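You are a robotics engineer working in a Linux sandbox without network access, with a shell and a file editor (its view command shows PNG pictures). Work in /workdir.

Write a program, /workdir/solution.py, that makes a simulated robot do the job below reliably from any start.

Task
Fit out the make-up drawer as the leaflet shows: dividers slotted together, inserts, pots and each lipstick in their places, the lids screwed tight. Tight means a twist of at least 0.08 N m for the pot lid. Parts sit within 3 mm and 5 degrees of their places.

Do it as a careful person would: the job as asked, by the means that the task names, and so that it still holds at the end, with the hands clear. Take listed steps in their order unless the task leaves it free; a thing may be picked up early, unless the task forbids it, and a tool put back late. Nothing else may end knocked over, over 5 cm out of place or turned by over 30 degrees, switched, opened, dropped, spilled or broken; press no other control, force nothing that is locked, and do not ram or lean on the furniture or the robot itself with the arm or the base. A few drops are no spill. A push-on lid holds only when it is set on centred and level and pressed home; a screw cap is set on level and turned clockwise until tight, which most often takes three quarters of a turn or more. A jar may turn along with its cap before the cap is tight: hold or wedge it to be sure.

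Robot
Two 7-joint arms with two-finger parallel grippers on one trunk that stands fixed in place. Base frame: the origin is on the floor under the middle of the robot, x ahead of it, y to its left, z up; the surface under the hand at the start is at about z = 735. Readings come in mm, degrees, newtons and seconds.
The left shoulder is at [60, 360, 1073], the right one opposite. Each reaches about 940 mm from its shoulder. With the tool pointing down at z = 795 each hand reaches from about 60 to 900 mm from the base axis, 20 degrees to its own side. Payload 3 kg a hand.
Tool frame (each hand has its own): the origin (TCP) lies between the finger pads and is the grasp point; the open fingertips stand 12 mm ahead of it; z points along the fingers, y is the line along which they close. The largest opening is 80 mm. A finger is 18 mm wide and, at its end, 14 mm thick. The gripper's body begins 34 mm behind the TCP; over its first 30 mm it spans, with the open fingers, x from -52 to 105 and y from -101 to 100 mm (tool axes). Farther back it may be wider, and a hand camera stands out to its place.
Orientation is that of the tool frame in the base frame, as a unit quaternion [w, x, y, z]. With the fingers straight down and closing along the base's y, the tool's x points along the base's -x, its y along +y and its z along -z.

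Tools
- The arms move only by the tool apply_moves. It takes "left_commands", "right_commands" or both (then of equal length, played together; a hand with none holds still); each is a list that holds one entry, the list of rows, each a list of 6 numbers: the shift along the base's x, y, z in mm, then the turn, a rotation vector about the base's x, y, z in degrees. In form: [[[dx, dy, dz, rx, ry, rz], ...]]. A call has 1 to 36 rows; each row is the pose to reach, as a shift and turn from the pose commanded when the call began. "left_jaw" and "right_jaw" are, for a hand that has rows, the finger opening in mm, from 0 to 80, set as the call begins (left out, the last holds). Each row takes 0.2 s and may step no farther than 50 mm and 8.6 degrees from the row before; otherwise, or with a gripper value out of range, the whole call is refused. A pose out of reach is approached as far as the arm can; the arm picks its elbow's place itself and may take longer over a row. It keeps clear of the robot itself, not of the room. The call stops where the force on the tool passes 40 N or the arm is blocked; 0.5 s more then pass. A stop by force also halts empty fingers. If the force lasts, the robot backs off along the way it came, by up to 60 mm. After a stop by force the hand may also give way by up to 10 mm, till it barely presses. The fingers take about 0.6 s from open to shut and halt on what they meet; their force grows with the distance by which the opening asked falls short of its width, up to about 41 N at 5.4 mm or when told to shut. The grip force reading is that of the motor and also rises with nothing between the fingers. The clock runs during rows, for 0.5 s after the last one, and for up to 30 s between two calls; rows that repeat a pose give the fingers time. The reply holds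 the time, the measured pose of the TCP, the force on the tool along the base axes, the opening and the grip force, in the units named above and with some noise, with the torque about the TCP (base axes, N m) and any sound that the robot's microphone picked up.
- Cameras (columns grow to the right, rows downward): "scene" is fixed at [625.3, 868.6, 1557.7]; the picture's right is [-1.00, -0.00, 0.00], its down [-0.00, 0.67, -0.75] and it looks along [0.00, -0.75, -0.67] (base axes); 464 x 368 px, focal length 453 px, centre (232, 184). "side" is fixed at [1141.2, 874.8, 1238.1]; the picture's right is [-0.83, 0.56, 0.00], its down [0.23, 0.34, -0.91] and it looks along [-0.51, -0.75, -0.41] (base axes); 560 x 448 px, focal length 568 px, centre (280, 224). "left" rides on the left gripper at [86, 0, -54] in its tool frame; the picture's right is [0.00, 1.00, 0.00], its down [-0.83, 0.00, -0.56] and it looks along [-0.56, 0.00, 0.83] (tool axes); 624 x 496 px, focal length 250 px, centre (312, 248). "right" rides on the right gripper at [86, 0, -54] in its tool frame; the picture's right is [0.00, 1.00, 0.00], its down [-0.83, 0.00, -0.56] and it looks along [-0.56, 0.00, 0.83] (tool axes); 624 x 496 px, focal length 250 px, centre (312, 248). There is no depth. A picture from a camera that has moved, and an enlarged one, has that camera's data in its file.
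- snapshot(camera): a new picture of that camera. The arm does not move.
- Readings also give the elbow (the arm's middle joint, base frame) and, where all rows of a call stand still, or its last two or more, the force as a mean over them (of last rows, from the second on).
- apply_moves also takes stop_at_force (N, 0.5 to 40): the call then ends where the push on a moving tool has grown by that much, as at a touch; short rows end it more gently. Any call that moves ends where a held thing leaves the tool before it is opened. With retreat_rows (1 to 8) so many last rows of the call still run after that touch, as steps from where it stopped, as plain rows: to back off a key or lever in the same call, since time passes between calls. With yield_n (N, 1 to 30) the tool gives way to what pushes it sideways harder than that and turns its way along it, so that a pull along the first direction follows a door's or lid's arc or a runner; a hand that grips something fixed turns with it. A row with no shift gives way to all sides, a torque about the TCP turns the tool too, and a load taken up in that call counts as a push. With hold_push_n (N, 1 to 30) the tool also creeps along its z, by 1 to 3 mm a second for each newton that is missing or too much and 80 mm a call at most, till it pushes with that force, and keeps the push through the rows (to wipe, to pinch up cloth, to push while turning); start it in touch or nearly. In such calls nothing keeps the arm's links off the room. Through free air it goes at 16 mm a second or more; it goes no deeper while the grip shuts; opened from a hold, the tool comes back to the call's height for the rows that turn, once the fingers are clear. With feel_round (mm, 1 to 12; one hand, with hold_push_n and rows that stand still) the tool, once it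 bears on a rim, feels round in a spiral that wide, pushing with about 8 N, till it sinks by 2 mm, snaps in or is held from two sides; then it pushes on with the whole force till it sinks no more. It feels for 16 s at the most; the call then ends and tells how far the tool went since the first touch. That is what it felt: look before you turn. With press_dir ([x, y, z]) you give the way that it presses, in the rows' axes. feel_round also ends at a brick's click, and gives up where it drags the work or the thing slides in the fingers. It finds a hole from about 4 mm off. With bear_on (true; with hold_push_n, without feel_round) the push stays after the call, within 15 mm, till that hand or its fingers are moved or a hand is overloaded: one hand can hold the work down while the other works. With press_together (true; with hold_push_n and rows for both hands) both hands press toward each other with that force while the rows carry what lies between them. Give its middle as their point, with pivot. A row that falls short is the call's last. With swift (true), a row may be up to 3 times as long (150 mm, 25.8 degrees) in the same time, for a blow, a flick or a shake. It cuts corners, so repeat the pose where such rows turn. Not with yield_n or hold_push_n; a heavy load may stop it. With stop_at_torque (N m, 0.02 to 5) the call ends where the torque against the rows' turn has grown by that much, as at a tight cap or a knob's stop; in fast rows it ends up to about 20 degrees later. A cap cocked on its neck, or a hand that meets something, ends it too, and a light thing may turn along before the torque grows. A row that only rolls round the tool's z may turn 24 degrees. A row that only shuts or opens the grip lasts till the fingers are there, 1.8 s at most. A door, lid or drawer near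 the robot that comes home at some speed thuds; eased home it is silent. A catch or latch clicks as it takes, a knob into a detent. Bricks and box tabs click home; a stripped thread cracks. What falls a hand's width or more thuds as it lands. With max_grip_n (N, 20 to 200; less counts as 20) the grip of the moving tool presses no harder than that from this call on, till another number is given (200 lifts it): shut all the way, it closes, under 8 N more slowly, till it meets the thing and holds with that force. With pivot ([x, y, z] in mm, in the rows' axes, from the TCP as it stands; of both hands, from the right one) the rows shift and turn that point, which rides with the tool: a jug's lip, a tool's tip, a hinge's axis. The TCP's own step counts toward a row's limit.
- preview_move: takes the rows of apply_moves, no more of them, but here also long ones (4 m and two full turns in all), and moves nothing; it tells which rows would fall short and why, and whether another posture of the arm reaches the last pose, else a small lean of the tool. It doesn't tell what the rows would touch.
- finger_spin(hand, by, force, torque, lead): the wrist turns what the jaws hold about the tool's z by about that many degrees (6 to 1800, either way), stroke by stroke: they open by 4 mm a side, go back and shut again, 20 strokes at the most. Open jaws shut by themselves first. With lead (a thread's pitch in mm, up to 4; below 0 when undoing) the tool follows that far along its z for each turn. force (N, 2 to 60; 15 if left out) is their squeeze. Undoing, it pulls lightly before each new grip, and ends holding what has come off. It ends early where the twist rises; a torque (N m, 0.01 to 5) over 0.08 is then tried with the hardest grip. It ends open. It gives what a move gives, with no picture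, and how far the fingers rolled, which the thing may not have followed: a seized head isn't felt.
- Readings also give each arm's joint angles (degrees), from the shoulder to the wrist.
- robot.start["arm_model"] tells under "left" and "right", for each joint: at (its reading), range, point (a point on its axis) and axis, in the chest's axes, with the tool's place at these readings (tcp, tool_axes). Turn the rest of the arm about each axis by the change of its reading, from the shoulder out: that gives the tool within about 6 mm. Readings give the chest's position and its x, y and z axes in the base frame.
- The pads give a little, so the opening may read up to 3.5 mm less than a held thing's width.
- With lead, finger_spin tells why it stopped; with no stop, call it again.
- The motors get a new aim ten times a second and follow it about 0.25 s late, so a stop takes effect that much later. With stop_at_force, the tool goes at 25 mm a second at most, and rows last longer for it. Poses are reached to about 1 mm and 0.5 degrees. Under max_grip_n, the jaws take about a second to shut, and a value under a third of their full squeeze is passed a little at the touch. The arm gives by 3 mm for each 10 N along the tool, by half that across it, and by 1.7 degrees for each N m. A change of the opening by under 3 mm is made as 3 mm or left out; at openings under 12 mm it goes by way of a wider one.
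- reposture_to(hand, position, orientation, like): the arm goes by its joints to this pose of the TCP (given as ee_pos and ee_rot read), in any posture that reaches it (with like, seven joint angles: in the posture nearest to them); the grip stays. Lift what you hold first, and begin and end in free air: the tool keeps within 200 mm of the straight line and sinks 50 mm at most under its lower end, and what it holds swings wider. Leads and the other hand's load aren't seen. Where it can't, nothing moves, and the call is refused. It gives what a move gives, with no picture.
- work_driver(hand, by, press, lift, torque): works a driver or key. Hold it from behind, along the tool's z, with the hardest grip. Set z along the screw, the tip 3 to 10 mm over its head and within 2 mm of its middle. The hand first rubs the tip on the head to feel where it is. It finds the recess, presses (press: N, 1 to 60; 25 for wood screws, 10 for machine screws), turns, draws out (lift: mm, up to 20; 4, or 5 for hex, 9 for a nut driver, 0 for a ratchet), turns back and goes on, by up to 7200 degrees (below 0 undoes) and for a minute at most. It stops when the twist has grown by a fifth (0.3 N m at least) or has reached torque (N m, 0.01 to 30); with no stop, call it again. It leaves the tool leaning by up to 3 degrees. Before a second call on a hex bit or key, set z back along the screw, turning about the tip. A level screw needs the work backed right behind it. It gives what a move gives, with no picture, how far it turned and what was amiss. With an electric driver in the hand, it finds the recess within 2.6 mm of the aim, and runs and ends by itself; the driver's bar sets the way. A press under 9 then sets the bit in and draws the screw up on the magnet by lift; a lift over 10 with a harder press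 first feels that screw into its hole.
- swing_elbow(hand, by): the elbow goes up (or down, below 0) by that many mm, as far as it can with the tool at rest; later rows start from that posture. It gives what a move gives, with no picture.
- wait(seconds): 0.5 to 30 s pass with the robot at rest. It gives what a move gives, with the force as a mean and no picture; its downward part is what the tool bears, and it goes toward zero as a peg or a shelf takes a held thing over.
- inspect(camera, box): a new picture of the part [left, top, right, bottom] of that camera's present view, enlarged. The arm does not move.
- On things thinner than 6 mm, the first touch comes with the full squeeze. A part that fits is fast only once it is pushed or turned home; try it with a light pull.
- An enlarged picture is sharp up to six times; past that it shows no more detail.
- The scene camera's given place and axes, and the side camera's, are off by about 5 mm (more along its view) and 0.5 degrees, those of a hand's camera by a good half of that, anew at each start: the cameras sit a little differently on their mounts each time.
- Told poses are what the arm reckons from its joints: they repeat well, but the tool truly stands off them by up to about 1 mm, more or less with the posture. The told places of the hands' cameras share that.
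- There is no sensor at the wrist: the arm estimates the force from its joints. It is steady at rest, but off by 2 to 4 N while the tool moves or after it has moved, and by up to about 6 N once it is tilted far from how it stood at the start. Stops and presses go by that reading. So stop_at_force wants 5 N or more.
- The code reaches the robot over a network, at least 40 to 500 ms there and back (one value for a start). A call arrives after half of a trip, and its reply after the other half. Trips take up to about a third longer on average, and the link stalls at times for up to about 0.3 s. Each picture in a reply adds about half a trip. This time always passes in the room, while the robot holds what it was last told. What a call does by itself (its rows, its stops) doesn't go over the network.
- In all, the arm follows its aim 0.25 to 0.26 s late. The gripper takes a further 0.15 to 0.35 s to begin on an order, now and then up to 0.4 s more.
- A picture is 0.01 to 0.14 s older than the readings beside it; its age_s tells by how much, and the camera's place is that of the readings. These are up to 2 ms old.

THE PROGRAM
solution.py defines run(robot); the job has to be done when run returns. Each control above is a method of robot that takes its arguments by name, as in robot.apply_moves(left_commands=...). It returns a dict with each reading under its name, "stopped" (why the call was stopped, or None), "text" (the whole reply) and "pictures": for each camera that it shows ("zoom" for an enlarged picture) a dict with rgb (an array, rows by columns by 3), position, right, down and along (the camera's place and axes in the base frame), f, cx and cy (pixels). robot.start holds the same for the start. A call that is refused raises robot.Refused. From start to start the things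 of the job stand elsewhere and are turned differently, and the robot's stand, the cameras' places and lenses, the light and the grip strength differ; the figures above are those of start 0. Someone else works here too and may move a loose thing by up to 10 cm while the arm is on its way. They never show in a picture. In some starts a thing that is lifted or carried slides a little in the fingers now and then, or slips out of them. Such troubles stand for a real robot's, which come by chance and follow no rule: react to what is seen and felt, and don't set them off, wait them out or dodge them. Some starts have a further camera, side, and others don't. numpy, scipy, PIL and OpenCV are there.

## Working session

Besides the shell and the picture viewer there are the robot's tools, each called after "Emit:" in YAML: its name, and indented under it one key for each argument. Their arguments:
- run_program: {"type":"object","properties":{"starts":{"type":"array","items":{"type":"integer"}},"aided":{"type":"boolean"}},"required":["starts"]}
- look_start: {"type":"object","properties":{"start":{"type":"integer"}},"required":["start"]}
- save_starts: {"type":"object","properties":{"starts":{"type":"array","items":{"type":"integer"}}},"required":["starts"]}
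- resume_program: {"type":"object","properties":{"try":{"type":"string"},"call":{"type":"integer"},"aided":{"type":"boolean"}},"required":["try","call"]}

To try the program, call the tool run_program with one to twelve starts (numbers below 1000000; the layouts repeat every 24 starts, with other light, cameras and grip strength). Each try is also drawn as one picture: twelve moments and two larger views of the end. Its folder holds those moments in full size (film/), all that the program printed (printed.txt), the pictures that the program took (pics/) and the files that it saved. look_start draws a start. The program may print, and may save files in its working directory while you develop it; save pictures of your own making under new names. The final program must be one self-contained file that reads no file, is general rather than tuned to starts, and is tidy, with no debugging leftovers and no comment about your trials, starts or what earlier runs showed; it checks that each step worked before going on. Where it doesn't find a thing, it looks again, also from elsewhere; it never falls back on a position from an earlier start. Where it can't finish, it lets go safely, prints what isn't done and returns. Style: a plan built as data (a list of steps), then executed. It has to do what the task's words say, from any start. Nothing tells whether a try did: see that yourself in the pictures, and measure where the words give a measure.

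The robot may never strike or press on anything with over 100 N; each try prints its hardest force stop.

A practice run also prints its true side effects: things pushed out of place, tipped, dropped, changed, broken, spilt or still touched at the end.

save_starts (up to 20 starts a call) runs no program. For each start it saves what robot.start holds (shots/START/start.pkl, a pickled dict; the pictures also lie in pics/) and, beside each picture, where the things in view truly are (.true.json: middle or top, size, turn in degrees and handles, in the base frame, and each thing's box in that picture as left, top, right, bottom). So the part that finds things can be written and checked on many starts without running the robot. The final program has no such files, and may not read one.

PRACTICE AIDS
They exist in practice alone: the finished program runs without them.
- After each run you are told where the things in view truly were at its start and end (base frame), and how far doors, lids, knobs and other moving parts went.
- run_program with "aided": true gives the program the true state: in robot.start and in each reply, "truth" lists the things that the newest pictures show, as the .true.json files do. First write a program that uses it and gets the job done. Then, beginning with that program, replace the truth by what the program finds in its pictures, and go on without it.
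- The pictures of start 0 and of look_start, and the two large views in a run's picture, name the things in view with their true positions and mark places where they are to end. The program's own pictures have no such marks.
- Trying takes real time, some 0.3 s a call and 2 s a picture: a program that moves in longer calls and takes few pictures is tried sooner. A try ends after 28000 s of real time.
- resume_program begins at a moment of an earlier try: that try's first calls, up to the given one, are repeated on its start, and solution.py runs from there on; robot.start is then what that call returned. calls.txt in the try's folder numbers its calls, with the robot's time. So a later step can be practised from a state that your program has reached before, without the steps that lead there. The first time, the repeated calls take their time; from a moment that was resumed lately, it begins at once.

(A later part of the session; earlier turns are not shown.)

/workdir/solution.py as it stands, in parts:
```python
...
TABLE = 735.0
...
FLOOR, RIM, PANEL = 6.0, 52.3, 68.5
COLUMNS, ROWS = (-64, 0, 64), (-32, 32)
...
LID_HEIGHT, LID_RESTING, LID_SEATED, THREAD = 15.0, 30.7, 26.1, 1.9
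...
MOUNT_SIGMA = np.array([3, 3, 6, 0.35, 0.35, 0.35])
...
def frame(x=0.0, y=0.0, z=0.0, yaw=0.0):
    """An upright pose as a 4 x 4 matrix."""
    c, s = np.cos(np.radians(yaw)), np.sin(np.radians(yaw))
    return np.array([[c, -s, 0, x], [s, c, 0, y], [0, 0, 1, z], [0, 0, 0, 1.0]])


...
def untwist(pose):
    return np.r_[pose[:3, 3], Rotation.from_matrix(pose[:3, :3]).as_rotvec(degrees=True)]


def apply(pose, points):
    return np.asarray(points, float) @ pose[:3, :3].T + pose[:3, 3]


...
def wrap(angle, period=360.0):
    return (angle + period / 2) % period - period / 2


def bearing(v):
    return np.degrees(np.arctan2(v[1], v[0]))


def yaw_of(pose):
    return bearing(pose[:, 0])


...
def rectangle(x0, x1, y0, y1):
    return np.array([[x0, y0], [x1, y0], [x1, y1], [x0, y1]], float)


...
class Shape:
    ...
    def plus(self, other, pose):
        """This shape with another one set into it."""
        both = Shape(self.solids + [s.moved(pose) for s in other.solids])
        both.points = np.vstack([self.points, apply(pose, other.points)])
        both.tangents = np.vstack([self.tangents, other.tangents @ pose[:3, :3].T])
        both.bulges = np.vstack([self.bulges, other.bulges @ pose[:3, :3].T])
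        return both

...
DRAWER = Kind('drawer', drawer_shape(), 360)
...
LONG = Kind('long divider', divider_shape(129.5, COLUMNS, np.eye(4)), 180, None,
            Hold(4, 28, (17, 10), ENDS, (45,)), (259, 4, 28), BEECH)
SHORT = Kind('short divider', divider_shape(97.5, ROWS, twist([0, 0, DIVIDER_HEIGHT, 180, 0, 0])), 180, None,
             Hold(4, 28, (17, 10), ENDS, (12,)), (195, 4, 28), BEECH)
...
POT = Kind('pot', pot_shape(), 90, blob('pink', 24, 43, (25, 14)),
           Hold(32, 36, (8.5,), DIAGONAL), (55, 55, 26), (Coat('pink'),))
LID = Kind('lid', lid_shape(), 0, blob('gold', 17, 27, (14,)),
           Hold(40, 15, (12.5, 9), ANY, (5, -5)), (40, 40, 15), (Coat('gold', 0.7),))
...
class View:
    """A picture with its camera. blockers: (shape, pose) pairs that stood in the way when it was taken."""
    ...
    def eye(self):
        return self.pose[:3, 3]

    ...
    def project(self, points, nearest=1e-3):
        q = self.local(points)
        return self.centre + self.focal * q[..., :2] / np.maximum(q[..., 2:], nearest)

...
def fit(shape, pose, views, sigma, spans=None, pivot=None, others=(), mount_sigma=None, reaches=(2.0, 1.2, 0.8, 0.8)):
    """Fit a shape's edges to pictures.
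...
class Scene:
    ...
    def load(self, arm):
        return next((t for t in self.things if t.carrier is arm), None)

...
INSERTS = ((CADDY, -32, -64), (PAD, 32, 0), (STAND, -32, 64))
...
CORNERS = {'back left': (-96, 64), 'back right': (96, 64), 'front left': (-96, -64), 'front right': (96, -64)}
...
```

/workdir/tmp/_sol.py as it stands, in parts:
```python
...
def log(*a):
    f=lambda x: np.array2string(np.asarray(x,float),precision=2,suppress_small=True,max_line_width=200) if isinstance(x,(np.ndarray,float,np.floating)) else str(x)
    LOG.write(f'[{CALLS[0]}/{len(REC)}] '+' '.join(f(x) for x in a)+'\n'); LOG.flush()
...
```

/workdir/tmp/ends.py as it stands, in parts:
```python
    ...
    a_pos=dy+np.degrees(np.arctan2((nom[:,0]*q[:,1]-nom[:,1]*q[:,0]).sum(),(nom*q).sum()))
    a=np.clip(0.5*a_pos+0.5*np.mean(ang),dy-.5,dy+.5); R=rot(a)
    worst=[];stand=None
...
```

```bash
cd /workdir && cat > tmp/m78.py <<'EOF'
import re,sys,glob,json,os
from PIL import Image
exec(open('/workdir/solution.py').read())
for f,run in (('tmp/ends077.txt','077'),('tmp/ends078.txt','078')):
  for line in open(f):
    s,rest=line.split(':',1)
    if len(sys.argv)>1 and s not in sys.argv[1:]: continue
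    items=[(m[0].strip(),np.array(eval(m[1])),float(m[2])) for m in re.findall(r'([a-z\- ]+) middle (\[[^\]]*\]), turned (-?[\d.]+)',rest)]
    c=np.mean([p for n,p,y in items[1:6]],0); yaw=bearing(c-items[0][1])-90; yaw=yaw+wrap(items[0][2]-yaw,90)
    D=frame(c[0],c[1],TABLE,yaw)
    pics=sorted(glob.glob(f'runs/{run}_start{s}/pics/*.png'),key=lambda p:int(os.path.basename(p).split('_')[0]))[-6:]
    V=[]
    for p in pics:
        d=json.load(open(p[:-3]+'json')); d['rgb']=np.array(Image.open(p).convert('RGB')); v=View(d,None,210.0)
        if v.eye[2]>TABLE+170: V.append(v)
    shape=DRAWER.shape
    for y in ROWS: shape=shape.plus(LONG.shape.plain,frame(0,y,FLOOR))
    for x in COLUMNS: shape=shape.plus(SHORT.shape.plain,frame(x,0,FLOOR,90))
    pot=POT.shape.plus(LID.shape,frame(z=LID_SEATED))
    parts={n:(pot,frame(*xy,FLOOR)) for n,xy in CORNERS.items()}
    parts.update({k.name:(k.shape,frame(x,y,FLOOR)) for k,x,y in INSERTS})
    for _ in range(2):
        r=fit(shape,D,V,[3,3,3,.3,.3,1],others=[(sh,D@p) for sh,p in parts.values()],mount_sigma=MOUNT_SIGMA,reaches=(5,4,3,2,1.2,.8,.8)); D=r.pose
    out=[]
    for n,(sh,p) in parts.items():
        others=[(shape,D)]+[(a,D@b) for m,(a,b) in parts.items() if m!=n]
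        g=fit(sh,D@p,V,[3,3,.5,0,0,4],[4,4,0,0,0,5],others=others); e=untwist(inv(D@p)@g.pose)
        out.append(f'{"".join(w[0] for w in n.split())}({e[0]:.1f},{e[1]:.1f})={norm(e[:2]):.1f}/{e[5]:.1f} s{g.score:.1f}')
    tr=[f'{n.split()[1][:3]}{apply(inv(frame(c[0],c[1],TABLE,yaw_of(D))),p)[:2].round(1).tolist()}' for n,p,y in items if n=='square pot']
    print(s,len(V),f'{r.score:.2f} yaw {wrap(yaw_of(D)-items[0][2],90)+items[0][2]:.2f}',' '.join(out),'|',*tr,flush=True)
EOF
timeout 200 python3 tmp/m78.py
```

```text
96 3 0.73 yaw -134.33 bl(0.1,-0.3)=0.3/-0.9 s0.8 br(0.2,-1.1)=1.1/-1.6 s0.7 fl(1.1,-0.9)=1.5/0.9 s0.9 fr(0.1,-0.5)=0.5/-1.0 s0.9 pc(1.4,-0.0)=1.4/-0.1 s0.9 rp(0.6,-0.0)=0.6/-0.4 s0.6 ls(-0.4,-0.9)=1.0/-0.4 s0.5 | pot[96.3, 62.8] pot[-96.0, 63.6] pot[-94.7, -65.1]
98 3 0.69 yaw -176.49 bl(0.9,-0.6)=1.1/-0.3 s0.8 br(-0.1,0.4)=0.4/0.0 s0.7 fl(2.0,0.3)=2.0/-0.5 s0.7 fr(-0.3,0.7)=0.8/-1.0 s0.7 pc(1.0,-0.0)=1.0/-0.2 s0.9 rp(0.3,0.1)=0.3/-1.1 s0.4 ls(1.8,0.2)=1.8/-0.2 s0.5 | pot[95.1, -63.9] pot[-94.3, -63.3] pot[95.9, 64.2]
101 3 0.70 yaw -134.95 bl(2.1,-1.0)=2.4/-0.7 s0.8 br(-0.9,-0.6)=1.1/-1.2 s0.7 fl(0.4,-0.9)=1.0/0.1 s0.8 fr(0.3,-1.3)=1.3/0.8 s0.9 pc(1.5,-0.3)=1.5/0.4 s0.8 rp(0.7,0.2)=0.7/1.2 s0.4 ls(1.0,1.0)=1.4/0.0 s0.5 | pot[96.1, -66.3] pot[-95.5, -65.4] pot[-93.3, 62.6]
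103 0 0.00 yaw -134.00 bl(0.0,0.0)=0.0/0.0 s0.0 br(-0.0,0.0)=0.0/0.0 s0.0 fl(0.0,0.0)=0.0/0.0 s0.0 fr(0.0,0.0)=0.0/0.0 s0.0 pc(0.0,0.0)=0.0/0.0 s0.0 rp(0.0,0.0)=0.0/0.0 s0.0 ls(0.0,0.0)=0.0/0.0 s0.0 | pot[96.8, 62.4] pot[-94.9, -65.8] pot[96.7, -65.6]
105 0 0.00 yaw -135.00 bl(0.0,0.0)=0.0/0.0 s0.0 br(0.0,0.0)=0.0/0.0 s0.0 fl(0.0,0.0)=0.0/0.0 s0.0 fr(-0.0,0.0)=0.0/0.0 s0.0 pc(0.0,0.0)=0.0/0.0 s0.0 rp(0.0,0.0)=0.0/0.0 s0.0 ls(0.0,0.0)=0.0/0.0 s0.0 | pot[-95.5, -64.3] pot[97.6, 63.6] pot[94.0, -64.3]
106 3 0.71 yaw -140.08 bl(1.5,-1.1)=1.8/-0.7 s0.9 br(0.9,-1.4)=1.7/-1.3 s0.7 fl(2.1,-0.9)=2.3/-0.3 s0.9 fr(1.3,-0.9)=1.6/-1.7 s0.8 pc(1.2,-0.9)=1.6/-0.1 s0.8 rp(0.4,0.8)=0.9/0.1 s0.6 ls(1.4,-0.6)=1.5/-1.1 s0.5 | pot[-94.3, -65.0] pot[96.7, -65.8] pot[-94.3, 62.7]
111 0 0.00 yaw -130.00 bl(0.0,0.0)=0.0/-0.0 s0.0 br(-0.0,0.0)=0.0/-0.0 s0.0 fl(0.0,0.0)=0.0/-0.0 s0.0 fr(-0.0,0.0)=0.0/-0.0 s0.0 pc(0.0,-0.0)=0.0/-0.0 s0.0 rp(0.0,0.0)=0.0/-0.0 s0.0 ls(0.0,0.0)=0.0/-0.0 s0.0 | pot[-94.7, 62.8] pot[-93.9, -65.7] pot[97.0, -66.1]
112 0 0.00 yaw -133.00 bl(0.0,0.0)=0.0/-0.0 s0.0 br(0.0,0.0)=0.0/-0.0 s0.0 fl(-0.0,0.0)=0.0/-0.0 s0.0 fr(-0.0,0.0)=0.0/-0.0 s0.0 pc(0.0,0.0)=0.0/-0.0 s0.0 rp(0.0,-0.0)=0.0/-0.0 s0.0 ls(0.0,0.0)=0.0/-0.0 s0.0 | pot[-94.3, -65.2] pot[96.7, -66.2] pot[-95.5, 62.2]
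113 3 0.72 yaw -133.97 bl(0.4,-1.2)=1.3/1.4 s0.7 br(0.4,-1.0)=1.1/-1.0 s0.7 fl(0.4,-1.9)=1.9/0.7 s0.9 fr(-0.6,-0.9)=1.1/-1.8 s0.8 pc(1.6,0.1)=1.6/0.9 s0.8 rp(0.5,0.9)=1.0/-0.1 s0.6 ls(0.2,1.2)=1.2/-0.2 s0.6 | pot[-95.8, 61.8] pot[96.6, 62.6] pot[-95.3, -66.9]
114 0 0.00 yaw -95.00 bl(0.0,0.0)=0.0/0.0 s0.0 br(0.0,0.0)=0.0/0.0 s0.0 fl(0.0,-0.0)=0.0/0.0 s0.0 fr(0.0,0.0)=0.0/0.0 s0.0 pc(-0.0,0.0)=0.0/0.0 s0.0 rp(0.0,0.0)=0.0/0.0 s0.0 ls(-0.0,0.0)=0.0/0.0 s0.0 | pot[96.1, 62.4] pot[-95.5, -64.8] pot[-94.7, 63.8]
116 3 0.69 yaw -138.48 bl(1.5,-1.5)=2.1/-0.2 s0.8 br(0.3,-1.0)=1.1/-1.5 s0.7 fl(1.3,0.4)=1.3/-0.5 s0.8 fr(0.2,-1.2)=1.2/-1.9 s0.8 pc(1.5,0.2)=1.5/0.5 s0.8 rp(0.9,0.4)=1.0/0.3 s0.7 ls(0.4,-1.4)=1.4/0.0 s0.5 | pot[96.9, 62.4] pot[95.5, -65.9] pot[-93.6, 62.9]
117 0 0.00 yaw -136.00 bl(0.0,0.0)=0.0/-0.0 s0.0 br(-0.0,-0.0)=0.0/-0.0 s0.0 fl(0.0,-0.0)=0.0/-0.0 s0.0 fr(-0.0,-0.0)=0.0/-0.0 s0.0 pc(0.0,0.0)=0.0/-0.0 s0.0 rp(0.0,0.0)=0.0/-0.0 s0.0 ls(0.0,0.0)=0.0/-0.0 s0.0 | pot[97.1, 61.9] pot[-94.6, 62.1] pot[97.2, -66.1]
118 3 0.76 yaw -136.88 bl(1.3,-0.9)=1.6/-0.8 s0.8 br(0.5,-1.9)=1.9/-0.5 s0.7 fl(1.7,-0.3)=1.7/-0.5 s0.9 fr(0.2,0.4)=0.5/-0.6 s0.8 pc(1.5,-0.5)=1.5/0.2 s0.8 rp(0.6,0.6)=0.8/-0.1 s0.6 ls(0.5,-0.7)=0.8/-1.5 s0.5 | pot[96.1, -64.2] pot[96.2, 61.7] pot[-93.5, -64.8]
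139 3 0.71 yaw -90.06 bl(1.1,-0.6)=1.2/-1.1 s0.8 br(0.7,-0.6)=0.9/-1.1 s0.7 fl(0.9,-0.3)=0.9/-0.4 s0.8 fr(0.6,-0.4)=0.7/-0.8 s0.7 pc(1.5,-0.6)=1.6/0.6 s0.8 rp(0.7,0.5)=0.8/-0.1 s0.5 ls(1.1,-1.3)=1.8/-0.8 s0.5 | pot[97.1, -64.7] pot[-94.9, -64.9] pot[96.9, 63.3]
121 3 0.75 yaw -134.22 bl(1.6,-0.8)=1.8/0.1 s0.8 br(0.2,-1.3)=1.3/0.7 s0.7 fl(1.2,-1.4)=1.9/2.1 s0.9 fr(-0.2,-0.0)=0.2/0.7 s0.8 pc(1.2,0.6)=1.4/0.9 s0.8 rp(0.7,-0.0)=0.7/0.1 s0.6 ls(1.7,-0.9)=2.0/-0.2 s0.6 | pot[-94.2, -65.8] pot[97.0, 61.8] pot[-93.9, 62.9]
123 3 0.75 yaw -134.99 bl(0.0,0.3)=0.3/-1.0 s0.8 br(0.9,-0.7)=1.2/-1.7 s0.8 fl(1.4,-0.3)=1.5/-1.1 s0.9 fr(0.4,-1.0)=1.1/-1.2 s0.8 pc(0.9,0.6)=1.1/1.7 s0.8 rp(0.7,-0.4)=0.8/-0.1 s0.6 ls(0.3,-1.2)=1.2/-0.7 s0.6 | pot[-95.7, 64.9] pot[-95.1, -64.5] pot[97.3, 62.8]
```

```bash
cd /workdir && grep -n "rub" x_run.py x_dev.py src/g_handle.py | head; for s in 59 73 84; do grep -E "\] pot |rub|PHASE" runs/075_start$s/log.txt | tail -32 | cut -c1-130; echo; done
```

```text
src/g_handle.py:395:    def rub(self, arm, centre, target, turn, push):
src/g_handle.py:404:        log('rub', arm.side, round(pitch_of(arm.pose)), turn, push, 'off', arm.pose[:2, 3] - rows[-1][:2, 3], arm.force)
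[1005/306] rub left 0 -22 24 off [ 2.12 -3.08] [-6.1 -3.5 25. ]
[1011/308] pot [-0.48  0.36 -0.08  0.25  0.   -6.05] 0.97 145
[1015/308] rub left 0 -22 24 off [ 1.82 -2.63] [-6.6 -5.1 27.4]
[1021/310] pot [-0.39  0.29 -0.04  0.22  0.01 -5.79] 0.97 145
[1026/312] pot [-0.35  0.36  0.1   0.24  0.03 -5.87] 0.97 145
[1030/312] rub left 0 14.87 6 off [1.31 0.55] [-0.8  0.4  6.9]
[1036/314] pot [ 0.18  1.37 -0.03  0.26  0.01 -0.96] 0.95 159
[1040/314] rub left 0 9.96 6 off [ 1.15 -0.41] [ 0.2 -2.   5.5]
[1046/316] pot [ 0.67  0.97 -0.02  0.24  0.02  3.91] 0.96 142
[1050/316] rub left 0 -5.41 24 off [ 2.55 -1.64] [-0.9 -1.7 23.9]
[1056/318] pot [ 0.71 -0.48 -0.14  0.24  0.01 -0.69] 0.98 134
[1087/330] pot [-1.83  0.78 -0.21  0.04  0.17  0.55] 0.97 116
[1091/330] rub left 0 -280 10 off [ 1.   -0.85] [-0.4 -4.7 10.8]
[1098/332] pot [-0.57 -0.2   0.04  0.01  0.17 -1.65] 0.8 118
[1102/332] rub left 0 -280 10 off [ 0.22 -0.92] [-3.3 -3.  10.8]
[1109/334] pot [-0.8  -0.07 -0.09  0.05  0.15 -1.89] 0.71 120
[1113/334] rub left 0 -280 10 off [-0.49 -0.32] [-3.   2.5 12.7]
[1120/336] pot [-0.51 -0.29 -0.23  0.07  0.14 -6.37] 0.96 112
[1124/336] rub left 0 -280 10 off [-0.24 -2.07] [-4.  -0.9 10.3]
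[1131/338] pot [-1.02 -0.61 -0.44  0.13  0.17 -5.97] 0.98 112
[1139/340] pot [-1.33  0.34 -0.73  0.41  0.03 -5.56] 0.94 111
[1143/340] rub left 0 -22 24 off [ 1.89 -2.3 ] [-1.8 -3.9 23.3]
[1149/342] pot [-1.28  0.44 -0.67  0.43  0.02 -5.93] 0.92 110
[1153/342] rub left 0 -22 24 off [ 0.92 -3.08] [-3.3 -3.6 24.4]
[1159/344] pot [-1.92 -0.27 -0.71  0.42  0.05 -4.41] 0.92 115
[1163/344] rub left 0 -22 24 off [ 2.6  -2.55] [ 0.6 -2.1 24.9]
[1169/346] pot [-1.19  0.29 -0.79  0.41  0.05 -5.99] 0.95 110
[1174/348] pot [-0.99  0.35 -0.67  0.41  0.04 -5.95] 0.94 110
[1178/348] rub left 0 14.95 6 off [ 0.92 -0.19] [ 0.8 -1.5  5.5]
[1184/350] pot [-1.07  0.15 -0.88  0.42 -0.03  4.17] 0.94 111
[1188/350] rub left 0 -5.67 24 off [ 3.19 -1.4 ] [-0.7 -1.  23.6]
[1194/352] pot [-0.78  0.35 -0.87  0.44  0.01 -1.02] 0.96 115

[1027/311] rub left 0 -22 24 off [ 0.13 -4.23] [-9.3 -6.2 26.2]
[1033/313] pot [-0.94  0.45 -0.36  0.35 -0.01 -5.39] 0.99 150
[1037/313] rub left 0 -22 24 off [ 1.93 -2.55] [-4.4 -3.2 25.3]
[1043/315] pot [-0.64 -0.15 -0.32  0.36 -0.01 -5.13] 0.99 148
[1048/317] pot [-0.71 -0.07 -0.31  0.34  0.02 -5.06] 0.98 148
[1052/317] rub left 0 14.06 6 off [0.08 0.11] [-0.5 -0.5  7. ]
[1058/319] pot [ 0.29 -0.6  -0.23  0.32 -0.03  2.29] 0.99 146
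[1062/319] rub left 0 -3.79 24 off [ 1.65 -1.01] [-1.5 -1.2 23.9]
[1068/321] pot [ 1.19 -1.38 -0.55  0.34  0.   -1.1 ] 0.96 134
[1072/321] rub left 0 0 6 off [ 0.03 -0.47] [-3.4 -2.1  6.3]
[1078/323] pot [ 0.67 -0.57 -0.31  0.34  0.   -1.35] 0.98 134
[1109/335] pot [-0.44  1.5  -0.18  0.12  0.01  0.82] 0.95 122
[1113/335] rub left 0 -280 10 off [ 0.36 -0.38] [-0.3 -1.2 10.5]
[1120/337] pot [-0.15 -0.12 -0.23  0.12  0.02 -2.76] 1. 113
[1124/337] rub left -1 -280 10 off [-0.47 -0.89] [-3.4  1.5 13.2]
[1131/339] pot [-0.13 -0.63 -0.17  0.11  0.05 -3.65] 0.92 118
[1135/339] rub left 0 -280 10 off [-0.32 -1.32] [-3.7  0.6 10.6]
[1142/341] pot [-0.88 -0.3  -0.29  0.2   0.05 -5.84] 0.96 108
[1146/341] rub left 0 -280 10 off [-0.25 -0.93] [-2.4 -1.  11. ]
[1153/343] pot [-0.76 -0.37 -0.38  0.14  0.03 -6.06] 0.97 106
[1161/345] pot [-0.63  0.42 -0.38  0.32 -0.09 -6.03] 0.93 107
[1165/345] rub left 0 -22 24 off [ 2.8  -1.76] [-1.1 -3.1 25. ]
[1171/347] pot [-0.61  0.33 -0.36  0.31 -0.07 -6.05] 0.92 108
[1175/347] rub left 0 -22 24 off [ 1.24 -2.84] [-6.7 -2.  25.6]
[1181/349] pot [-0.94  0.3  -0.47  0.31 -0.08 -5.46] 0.92 107
[1185/349] rub left 0 -22 24 off [-0.27 -2.64] [-7.5 -0.6 26. ]
[1191/351] pot [-0.9   0.49 -0.36  0.31 -0.09 -5.4 ] 0.9 107
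[1196/353] pot [-0.86  0.42 -0.27  0.29 -0.08 -5.44] 0.9 108
[1200/353] rub left 0 14.44 6 off [0.12 0.84] [ 0.1 -0.1  5.3]
[1206/355] pot [ 0.33 -0.17 -0.36  0.3  -0.11  1.54] 0.88 125
[1210/355] rub left 0 -3.04 24 off [ 1.58 -1.86] [ 0.3 -2.6 24. ]
[1216/357] pot [ 0.73 -0.86 -0.49  0.3  -0.07 -1.22] 0.95 116

[1079/325] rub left 0 -22 24 off [ 0.36 -2.96] [-8.3 -3.2 24.1]
[1085/327] pot [ 0.77  0.19  0.16  0.11  0.1  -5.72] 0.88 112
[1089/327] rub left 0 -22 24 off [ 1.6  -1.54] [-6.9 -0.6 24.2]
[1095/329] pot [ 0.72  0.35  0.25  0.1   0.09 -5.63] 0.92 113
[1100/331] pot [ 0.86  0.22  0.13  0.09  0.07 -5.44] 0.76 112
[1104/331] rub left 0 14.44 6 off [ 0.14 -0.25] [-2.2  0.4  6.4]
[1110/333] pot [0.64 0.24 0.29 0.11 0.09 0.93] 0.84 129
[1114/333] rub left 0 -2.43 24 off [2.01 0.29] [-4.9  3.3 25.6]
[1120/335] pot [ 0.23  0.01 -0.04  0.12  0.07 -1.1 ] 0.86 128
[1150/347] pot [ 0.28 -0.09 -0.23  0.06 -0.19 -0.11] 0.97 116
[1154/347] rub left 0 -280 10 off [0.43 0.2 ] [-4.9  2.  11.2]
[1161/349] pot [ 0.46 -0.08 -0.26  0.06 -0.21 -1.2 ] 0.99 117
[1165/349] rub left 0 -280 10 off [0.79 0.6 ] [-6.   2.8  9.2]
[1172/351] pot [-0.04  0.09 -0.31  0.12 -0.18 -2.31] 0.88 117
[1176/351] rub left 0 -280 10 off [ 0.43 -0.6 ] [-3.   0.8 10.6]
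[1183/353] pot [ 0.11  0.7  -0.07 -0.02 -0.03 -6.07] 0.87 106
[1187/353] rub left 0 -280 10 off [-0.35 -1.29] [-6.9 -0.6 12. ]
[1194/355] pot [ 1.39 -0.52 -0.16 -0.02  0.01 -3.42] 0.83 121
[1202/357] pot [ 1.05 -1.2   0.22  0.16 -0.06 -3.44] 0.98 155
[1206/357] rub left 0 -22 24 off [ 2.72 -1.89] [-5.8 -6.4 24.7]
[1212/359] pot [ 0.97 -0.31  0.01  0.14 -0.05 -3.85] 1. 156
[1216/359] rub left 0 -22 24 off [ 2.56 -1.24] [-4.2 -3.1 23. ]
[1222/361] pot [ 0.79  0.79  0.07  0.18 -0.04 -4.18] 0.96 151
[1226/361] rub left 0 -22 24 off [ 1.89 -1.1 ] [-7.6 -2.5 24.7]
[1232/363] pot [ 0.41  0.74  0.02  0.18 -0.03 -4.52] 0.97 149
[1237/365] pot [ 0.32  0.67  0.17  0.17 -0.06 -4.49] 0.97 149
[1241/365] rub left 0 13.49 6 off [ 0.72 -0.41] [-5.  -0.6  7.6]
[1247/367] pot [ 0.82 -0.02 -0.03  0.18 -0.01  1.88] 0.99 161
[1251/367] rub left 0 -3.38 24 off [2.29 1.16] [-2.   1.7 24.9]
[1257/369] pot [-0.65  1.67  0.03  0.19 -0.04 -1.43] 0.98 142
[1261/369] rub left 0 0 6 off [-0.52  0.65] [-6.   0.8  6.7]
[1267/371] pot [ 0.2   0.85  0.1   0.22 -0.08 -1.35] 0.97 155
```

```bash
cd /workdir && grep -n "def touch" -A22 solution.py; grep -n "^def pressing" -A10 solution.py; grep -n "    def play" -A40 solution.py; grep -n "    def go" -A25 solution.py
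```

```text
1836:    def touch(self, arm, tool, force=6, above=4):
1837-        """Feel down to a pose at which the fingertips should meet something. Gives how much higher they met it."""
1838-        arm.go(raised(tool, above), 8)
1839-        if not arm.feel(raised(tool, -8 - force / 3), force, 1.5):
1840-            raise Trouble('the fingertips met nothing')
1841-        return arm.pose[2, 3] - tool[2, 3]
1842-
1843-    def rub(self, arm, centre, target, turn, push):
1844-        """Press the touching fingertips on a thing, draw its centre to a target, turn it about that, and lift off."""
1845-        touch, down = inv(frame(*centre)) @ arm.pose, dict(hold_push_n=push, press_dir=[0, 0, -1])
1846-        arm.play([arm.pose] * 6, **down)
1847-        shares = np.r_[np.linspace(0, 1, int(norm(target - centre) / 4) + 2)[1:], np.ones(int(abs(turn) / 8.3) + 2)]
1848-        turns = np.r_[np.linspace(0, turn, len(shares) - 1), turn]
1849-        rows = [frame(*centre + share * (target - centre), 0, angle) @ touch for share, angle in zip(shares, turns)]
1850-        for part in np.array_split(rows, len(rows) // 37 + 1):
1851-            arm.play([at_height(row, arm.pose[2, 3]) for row in part], **down)
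1852-        arm.play([raised(arm.pose, dz) for dz in (4, 12, 22, 32, 32)])
1853-
1854-
1855-# ---------------------------------------------------------------- turning things over, from hand to hand
1856-
1857-STAND_OFF = 190
1858-
1526:def pressing(point, heading, pitch):
1527-    """The tool pose at which the lowest edge of the fingertips lies across a point."""
1528-    return tool_pose(*point, heading, pitch) @ frame(-9 * np.sign(pitch), 0, -FINGERTIP)
1529-
1530-
1531-class Handler(Surveyor):
1532-    """Takes things up and sets them into their places."""
1533-
1534-    # ---- choosing a way
1535-
1536-    def hand_room(self, tool, opening, thing):
1038:    def play(self, poses, jaw=None, **options):
1039-        """Run through the poses, a row each. Tells why it was stopped, if it was."""
1040-        if jaw is not None:
1041-            options[self.side + '_jaw'] = float(jaw)
1042-        stopped = self.note(self.robot.apply_moves(**self.commands(poses), **options))
1043-        stray = self.pose[:3, 3] - poses[-1][:3, 3]
1044-        self.moves = 1 if stopped or norm(stray) > 1.6 else min(self.moves + 1, 6)
1045-        self.stray = stray * (1 - 1 / self.moves)
1046-        if stopped and 'left the tool' in stopped:
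1047-            raise Trouble(f'something slipped out of the {self.side} hand')
1048-        return stopped
1049-
1050-    def go(self, target, step=45.0, jaw=None):
1051-        """Move through free air."""
1052-        for _ in range(3):
1053-            poses = self.line(self.pose, target, step) + [target]
1054-            for part in np.array_split(poses, len(poses) // 21 + 1):
1055-                if self.play(part, jaw):
1056-                    raise Trouble(f'the {self.side} arm was stopped on its way')
1057-                if norm(self.pose[:3, 3] - part[-1][:3, 3]) > 3 or norm(untwist(self.pose @ inv(part[-1]))[3:]) > 2:
1058-                    break
1059-            else:
1060-                return
1061-        raise FellShort(f'the {self.side} arm fell short')
1062-
1063-    def raise_elbow(self):
1064-        """Bring the elbow back up if turning the hand has swung it far out."""
1065-        azimuth = self.posture(self.pose)[1]
1066-        if abs(apply(inv(frame(*self.shoulder, azimuth)), self.elbow)[1]) > 150:
1067-            self.note(self.robot.swing_elbow(hand=self.side, by=300))
1068-
1069-    def unwind(self):
1070-        """Go as near to the parking spot as can be, and take up an easy posture there."""
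1071-        spot = self.parking
1072-        for target in (at_height(self.pose, spot[2, 3]), spot):
1073-            with suppress(FellShort):
1074-                self.go(target)
1075-        x, y, z, w = Rotation.from_matrix(spot[:3, :3]).as_quat()
1076-        self.note(self.robot.reposture_to(hand=self.side, position=spot[:3, 3].tolist(), orientation=[w, x, y, z],
1077-                                          like=self.easy_joints))
1078-
1050:    def go(self, target, step=45.0, jaw=None):
1051-        """Move through free air."""
1052-        for _ in range(3):
1053-            poses = self.line(self.pose, target, step) + [target]
1054-            for part in np.array_split(poses, len(poses) // 21 + 1):
1055-                if self.play(part, jaw):
1056-                    raise Trouble(f'the {self.side} arm was stopped on its way')
1057-                if norm(self.pose[:3, 3] - part[-1][:3, 3]) > 3 or norm(untwist(self.pose @ inv(part[-1]))[3:]) > 2:
1058-                    break
1059-            else:
1060-                return
1061-        raise FellShort(f'the {self.side} arm fell short')
1062-
1063-    def raise_elbow(self):
1064-        """Bring the elbow back up if turning the hand has swung it far out."""
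1065-        azimuth = self.posture(self.pose)[1]
1066-        if abs(apply(inv(frame(*self.shoulder, azimuth)), self.elbow)[1]) > 150:
1067-            self.note(self.robot.swing_elbow(hand=self.side, by=300))
1068-
1069-    def unwind(self):
1070-        """Go as near to the parking spot as can be, and take up an easy posture there."""
1071-        spot = self.parking
1072-        for target in (at_height(self.pose, spot[2, 3]), spot):
1073-            with suppress(FellShort):
1074-                self.go(target)
1075-        x, y, z, w = Rotation.from_matrix(spot[:3, :3]).as_quat()
--
1404:    def gone(self, things, views):
1405-        """Those of the things that the views show not to be where they were."""
1406-        fits = [refit(t.shape, t.pose, views, self.bodies(t)) for t in things]
1407-        return [t for t, found in zip(things, fits) if found.count > 30 and found.score < 0.35]
1408-
1409-    def free_slots(self, *without):
1410-        taken = [t.local[1, 3] for t in self.riders(self.rack) if t not in without]
1411-        return [y for y in RACK_SLOTS if all(abs(y - other) > 10 for other in taken)]
1412-
1413-    def seek(self, kind, centre, *hunches):
1414-        """Look for one more thing of a kind around a point, from more sides if need be. Gives it, or None."""
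1415-        arm, centre, views = self.nearest_arm(centre), np.r_[centre[:2], TABLE], []
1416-        area = centre + np.c_[disc(120 + kind.shape.size.max() / 2), np.zeros(16)]
1417-        for stops in (((0, 290), (-50, 220), (50, 220)), ((-110, 250), (110, 250))):
1418-            views += [view for turn, height in stops for view in self.glance(arm, centre, TABLE + height, turn, area)]
1419-            if not views:
1420-                continue
1421-            for thing in self.gone(self.loose(), views):
1422-                self.forget(thing)
1423-            found = self.fit_holder(self.rack, self.rack.pose, views, [2, 2, 0, 0, 0, 2], [6, 6, 0, 0, 0, 3])
1424-            if found.score > 0.55 and found.count > 300:
1425-                self.rack.pose = found.pose
1426-            slots = [self.rack.pose @ frame(x, y, RACK_FLOOR) for y in self.free_slots() for x in range(-24, 25, 8)]
1427-            found = Hunt(kind, views, self.bodies(), centre, 130).locate(list(hunches) + slots * (kind in DIVIDERS))
1428-            if found.score > 0.55 and found.count > 60:
1429-                return self.admit(kind, found.pose, views)
```

```bash
cd /workdir && cat > tmp/b78.py <<'EOF'
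import re,sys,numpy as np,glob
def rot(a): a=np.radians(a); return np.array([[np.cos(a),np.sin(a)],[-np.sin(a),np.cos(a)]])
E={};G=[]
for line in [l for f in ('tmp/ends077.txt','tmp/ends078.txt') for l in open(f)]:
    s,rest=line.split(':',1)
    items=[(m[0].strip(),np.array(eval(m[1])),float(m[2])) for m in re.findall(r'([a-z\- ]+) middle (\[[^\]]*\]), turned (-?[\d.]+)',rest)]
    c=np.mean([p for n,p,y in items[1:6]],0)[:2]; d=c-items[0][1][:2]; yaw=np.degrees(np.arctan2(d[1],d[0]))-90; yaw+=(items[0][2]-yaw+45)%90-45
    R=rot(yaw); G.append(R@d)
    for n,p,y in items[6:]:
        if n.endswith('lipstick'): continue
        q=R@(p[:2]-c); g=np.array([(np.round(q[0]/64-.5)+.5)*64,np.round(q[1]/64)*64]); E.setdefault((n,*g.tolist()),[]).append(q-g)
print('grid centre from drawer middle',np.mean(G,0).round(2),np.std(G,0).round(2))
for k,v in E.items(): print(k,len(v),np.mean(v,0).round(2),np.std(v,0).round(2))
print('in-program, last hover of each pot, and look_over')
for d in sorted(glob.glob('runs/075_start*')+glob.glob('runs/073_start6[02345]')):
    L=[l for l in open(d+'/log.txt') if re.search(r'\] pot |FINAL .* pot ',l)]
    num=lambda l:[float(x) for x in re.search(r'pot \[([^\]]*)\]',l)[1].split()]
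    call=lambda l:int(l[1:].split('/')[0])
    H=[l for l in L if 'FINAL' not in l]; last=[num(a)[:3] for a,b in zip(H,H[1:]+[None]) if b is None or call(b)-call(a)>22]
    print(d[5:],np.round(last,1).tolist(),'|',[np.round(num(l)[:2],1).tolist() for l in L if 'FINAL' in l])
EOF
python3 tmp/b78.py
```

```text
grid centre from drawer middle [-0.19 21.49] [0.38 0.33]
('lipstick stand', -32.0, 64.0) 16 [ 1.15 -0.63] [0.88 0.96]
('ring pad', 32.0, -0.0) 16 [ 0.19 -0.31] [0.49 0.59]
('pin caddy', -32.0, -64.0) 16 [ 1.37 -0.41] [0.49 0.66]
('square pot', 96.0, 64.0) 12 [ 0.68 -1.25] [0.61 0.94]
('square pot', -96.0, 64.0) 11 [ 1.26 -1.04] [0.81 0.95]
('square pot', -96.0, -64.0) 14 [ 1.3  -1.11] [0.66 0.7 ]
('square pot', 96.0, -64.0) 11 [ 0.31 -1.22] [0.84 1.  ]
in-program, last hover of each pot, and look_over
073_start60 [[-0.2, 0.8, -0.6], [-0.2, -0.2, 0.2], [-0.2, 0.5, -0.1], [-0.6, 0.9, 0.4]] | [[-0.2, -0.8], [-0.5, -0.5], [-0.6, -0.3], [-0.8, 1.2]]
073_start62 [[0.7, -0.3, 0.1], [0.6, -1.3, -0.5], [0.2, -1.6, -0.9], [-0.2, -0.3, -0.3]] | [[-0.8, 0.4], [-2.0, -0.5], [-1.1, 1.4], [-0.6, 0.3]]
073_start63 [[-0.2, 0.3, -0.1], [0.4, -0.5, -0.2], [1.1, -0.2, -0.4], [-0.3, -0.4, -1.4]] | [[-0.8, 0.4], [-0.2, 0.9], [-2.0, 0.1], [-0.6, 1.2]]
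073_start64 [[0.6, -0.3, 0.5], [0.8, -0.9, 0.2], [0.3, -0.4, 0.1], [-0.0, -0.9, -0.7]] | [[-1.2, 0.8], [-0.8, 1.7], [-0.9, 0.7], [1.2, 1.0]]
073_start65 [[0.5, -0.5, 0.3], [-0.3, 0.7, -0.4], [0.7, -1.1, -0.1], [0.4, -1.2, -1.1]] | [[-1.1, 1.0], [-0.3, -0.0], [-1.9, 1.1], [-1.7, 1.3]]
075_start59 [[-0.1, 0.0, 0.3], [-0.2, -0.4, 0.2], [0.7, -0.5, -0.1], [-0.8, 0.4, -0.9]] | [[-0.5, 0.5], [-0.0, 0.8], [0.4, 1.4], [-0.8, -0.4]]
075_start61 [[0.1, -0.7, 0.2], [0.5, 0.2, -0.0], [-0.2, -1.4, -0.1], [-0.6, 0.2, -1.0]] | [[-0.9, 1.0], [-0.9, 0.3], [-0.4, 1.4], [-0.7, -0.1]]
075_start66 [[-0.4, -1.5, -0.2], [-1.3, -0.9, -0.5], [-1.0, -1.1, -0.8], [-0.7, -0.5, -1.5]] | [[0.2, 1.7], [-1.6, 0.8], [-0.2, 1.3], [-1.7, -0.7]]
075_start73 [[-0.1, -0.0, 0.1], [0.5, -1.0, 0.1], [0.7, -0.6, -0.3], [0.7, -0.9, -0.5]] | [[-0.9, 0.8], [-0.5, 1.1], [-1.5, 0.5], [-1.5, 1.1]]
075_start75 [[0.6, -0.8, 0.1], [0.8, 0.3, 0.4], [1.2, -0.2, -0.1], [-0.4, -0.7, -1.2]] | [[-1.0, 1.0], [-0.4, 0.7], [-2.0, 0.2], [-0.9, 0.6]]
075_start80 [[0.3, -1.4, -0.1], [1.3, -0.1, -0.7], [0.2, 0.8, -0.3]] | [[1.1, -0.7], [0.2, 1.3], [-1.6, 0.4], [-1.8, 1.6]]
075_start83 [[0.5, -1.4, -0.3], [0.1, -0.7, -0.1], [-0.0, 0.2, 0.0], [0.9, -0.2, -0.4]] | [[-1.2, 1.6], [-0.4, 1.0], [0.0, 0.8], [-1.6, 0.0]]
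075_start84 [[-0.1, 1.2, -0.6], [0.2, 0.8, 0.1], [0.2, 0.0, -0.0], [0.2, 0.8, 0.1]] | [[-1.0, 1.1], [0.3, 0.3], [-0.2, -0.2], [-0.1, 1.0]]
```

```bash
cd /workdir && sed -i 's/R=rot(a)$/R=rot(a); c=0.5*(c-R.T@[-0.19,0.49])+0.5*(items[0][1][:2]+R.T@[0,21])/' tmp/ends.py && python3 tmp/ends.py tmp/ends077.txt tmp/ends078.txt
cat > tmp/sheet.py <<'EOF'
import re,glob,json,os
from PIL import Image
exec(open('/workdir/solution.py').read())
tiles=[]
for f,run in (('tmp/ends077.txt','077'),('tmp/ends078.txt','078')):
  for line in open(f):
    s,rest=line.split(':',1)
    items=[(m[0].strip(),np.array(eval(m[1])),float(m[2])) for m in re.findall(r'([a-z\- ]+) middle (\[[^\]]*\]), turned (-?[\d.]+)',rest)]
    c=np.mean([p for n,p,y in items[1:6]],0); yaw=bearing(c-items[0][1])-90; yaw=yaw+wrap(items[0][2]-yaw,90); D=frame(c[0],c[1],TABLE,yaw)
    pics=sorted(glob.glob(f'runs/{run}_start{s}/pics/*.png'),key=lambda p:-int(os.path.basename(p).split('_')[0]))
    V=[]
    for p in pics:
        d=json.load(open(p[:-3]+'json')); d['rgb']=np.array(Image.open(p).convert('RGB')); v=View(d,None,210.0)
        if v.eye[2]>TABLE+170: V.append(v)
        if len(V)==3: break
    v=V[1]; box=rectangle(-140,140,-110,110); uv=v.project(apply(D,np.c_[box,np.full(4,42)]))
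    H=cv2.getPerspectiveTransform(uv.astype(np.float32),np.float32([[0,308],[392,308],[392,0],[0,0]]))
    im=cv2.warpPerspective(v.rgb[...,::-1].copy(),H,(392,308)); cv2.putText(im,s,(4,18),0,.6,(0,0,255),2); tiles.append(im)
cv2.imwrite('tmp/sheet_ends.png',np.vstack([np.hstack(tiles[k:k+4]) for k in range(0,16,4)]))
EOF
python3 tmp/sheet.py; cmp solution.py runs/078_start123/solution.py && cmp solution.py runs/077_start96/solution.py && echo same; grep -n "open(\|pickle\|truth\|imwrite\|log(" solution.py
```

```text
96 worst offset 1.3 mm (pin caddy [1.2 0.6]), worst turn 2 deg (square pot) z True
98 worst offset 2.0 mm (square pot [1.5 1.2]), worst turn 1 deg (long divider) z True
101 worst offset 2.9 mm (square pot [ 2.6 -1.3]), worst turn 1 deg (blue lipstick) z True
103 worst offset 1.8 mm (square pot [ 1.1 -1.4]), worst turn 2 deg (square pot) z True
105 worst offset 2.2 mm (lipstick stand [1.8 1.3]), worst turn 2 deg (square pot) z True
106 worst offset 2.2 mm (lipstick stand [ 2.2 -0.2]), worst turn 4 deg (red lipstick) z True
111 worst offset 2.1 mm (square pot [ 1.6 -1.3]), worst turn 1 deg (lipstick stand) z True
112 worst offset 1.6 mm (square pot [ 0.3 -1.6]), worst turn 2 deg (square pot) z True
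113 worst offset 2.0 mm (square pot [ 0.4 -2. ]), worst turn 2 deg (square pot) z True
114 worst offset 1.4 mm (lipstick stand [ 0.5 -1.3]), worst turn 1 deg (square pot) z True
116 worst offset 2.2 mm (square pot [ 2. -1.]), worst turn 2 deg (orange lipstick) z True
117 worst offset 2.4 mm (lipstick stand [ 2.4 -0.2]), worst turn 3 deg (square pot) z True
118 worst offset 2.0 mm (square pot [-0.1 -2. ]), worst turn 2 deg (lipstick stand) z True
139 worst offset 1.9 mm (pin caddy [ 1.9 -0.2]), worst turn 1 deg (pin caddy) z True
121 worst offset 2.5 mm (lipstick stand [ 2.5 -0.6]), worst turn 2 deg (square pot) z True
123 worst offset 1.3 mm (pin caddy [0.4 1.3]), worst turn 2 deg (black lipstick) z True
same
789:            self.odds.append((like * np.log(share / usual) + (1 - like) * np.log((1 - share) / (1 - usual))).ravel())
```

View /workdir/tmp/sheet_ends.png

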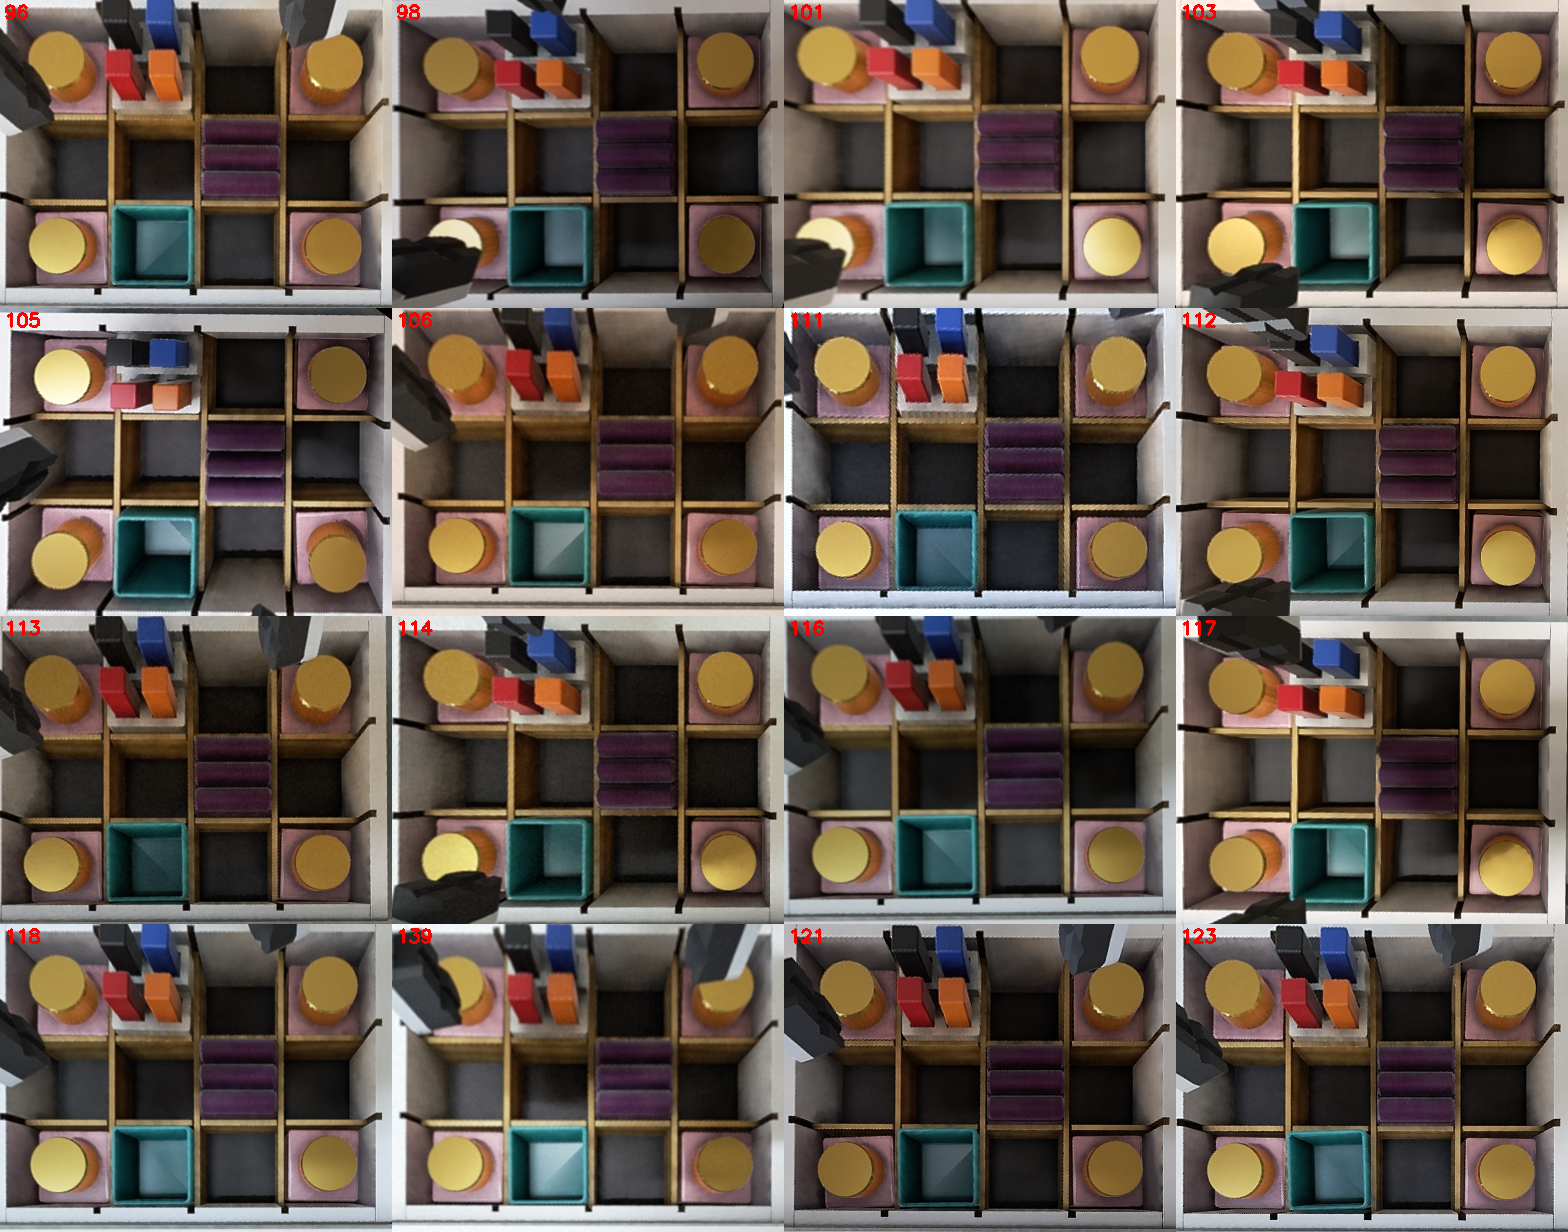

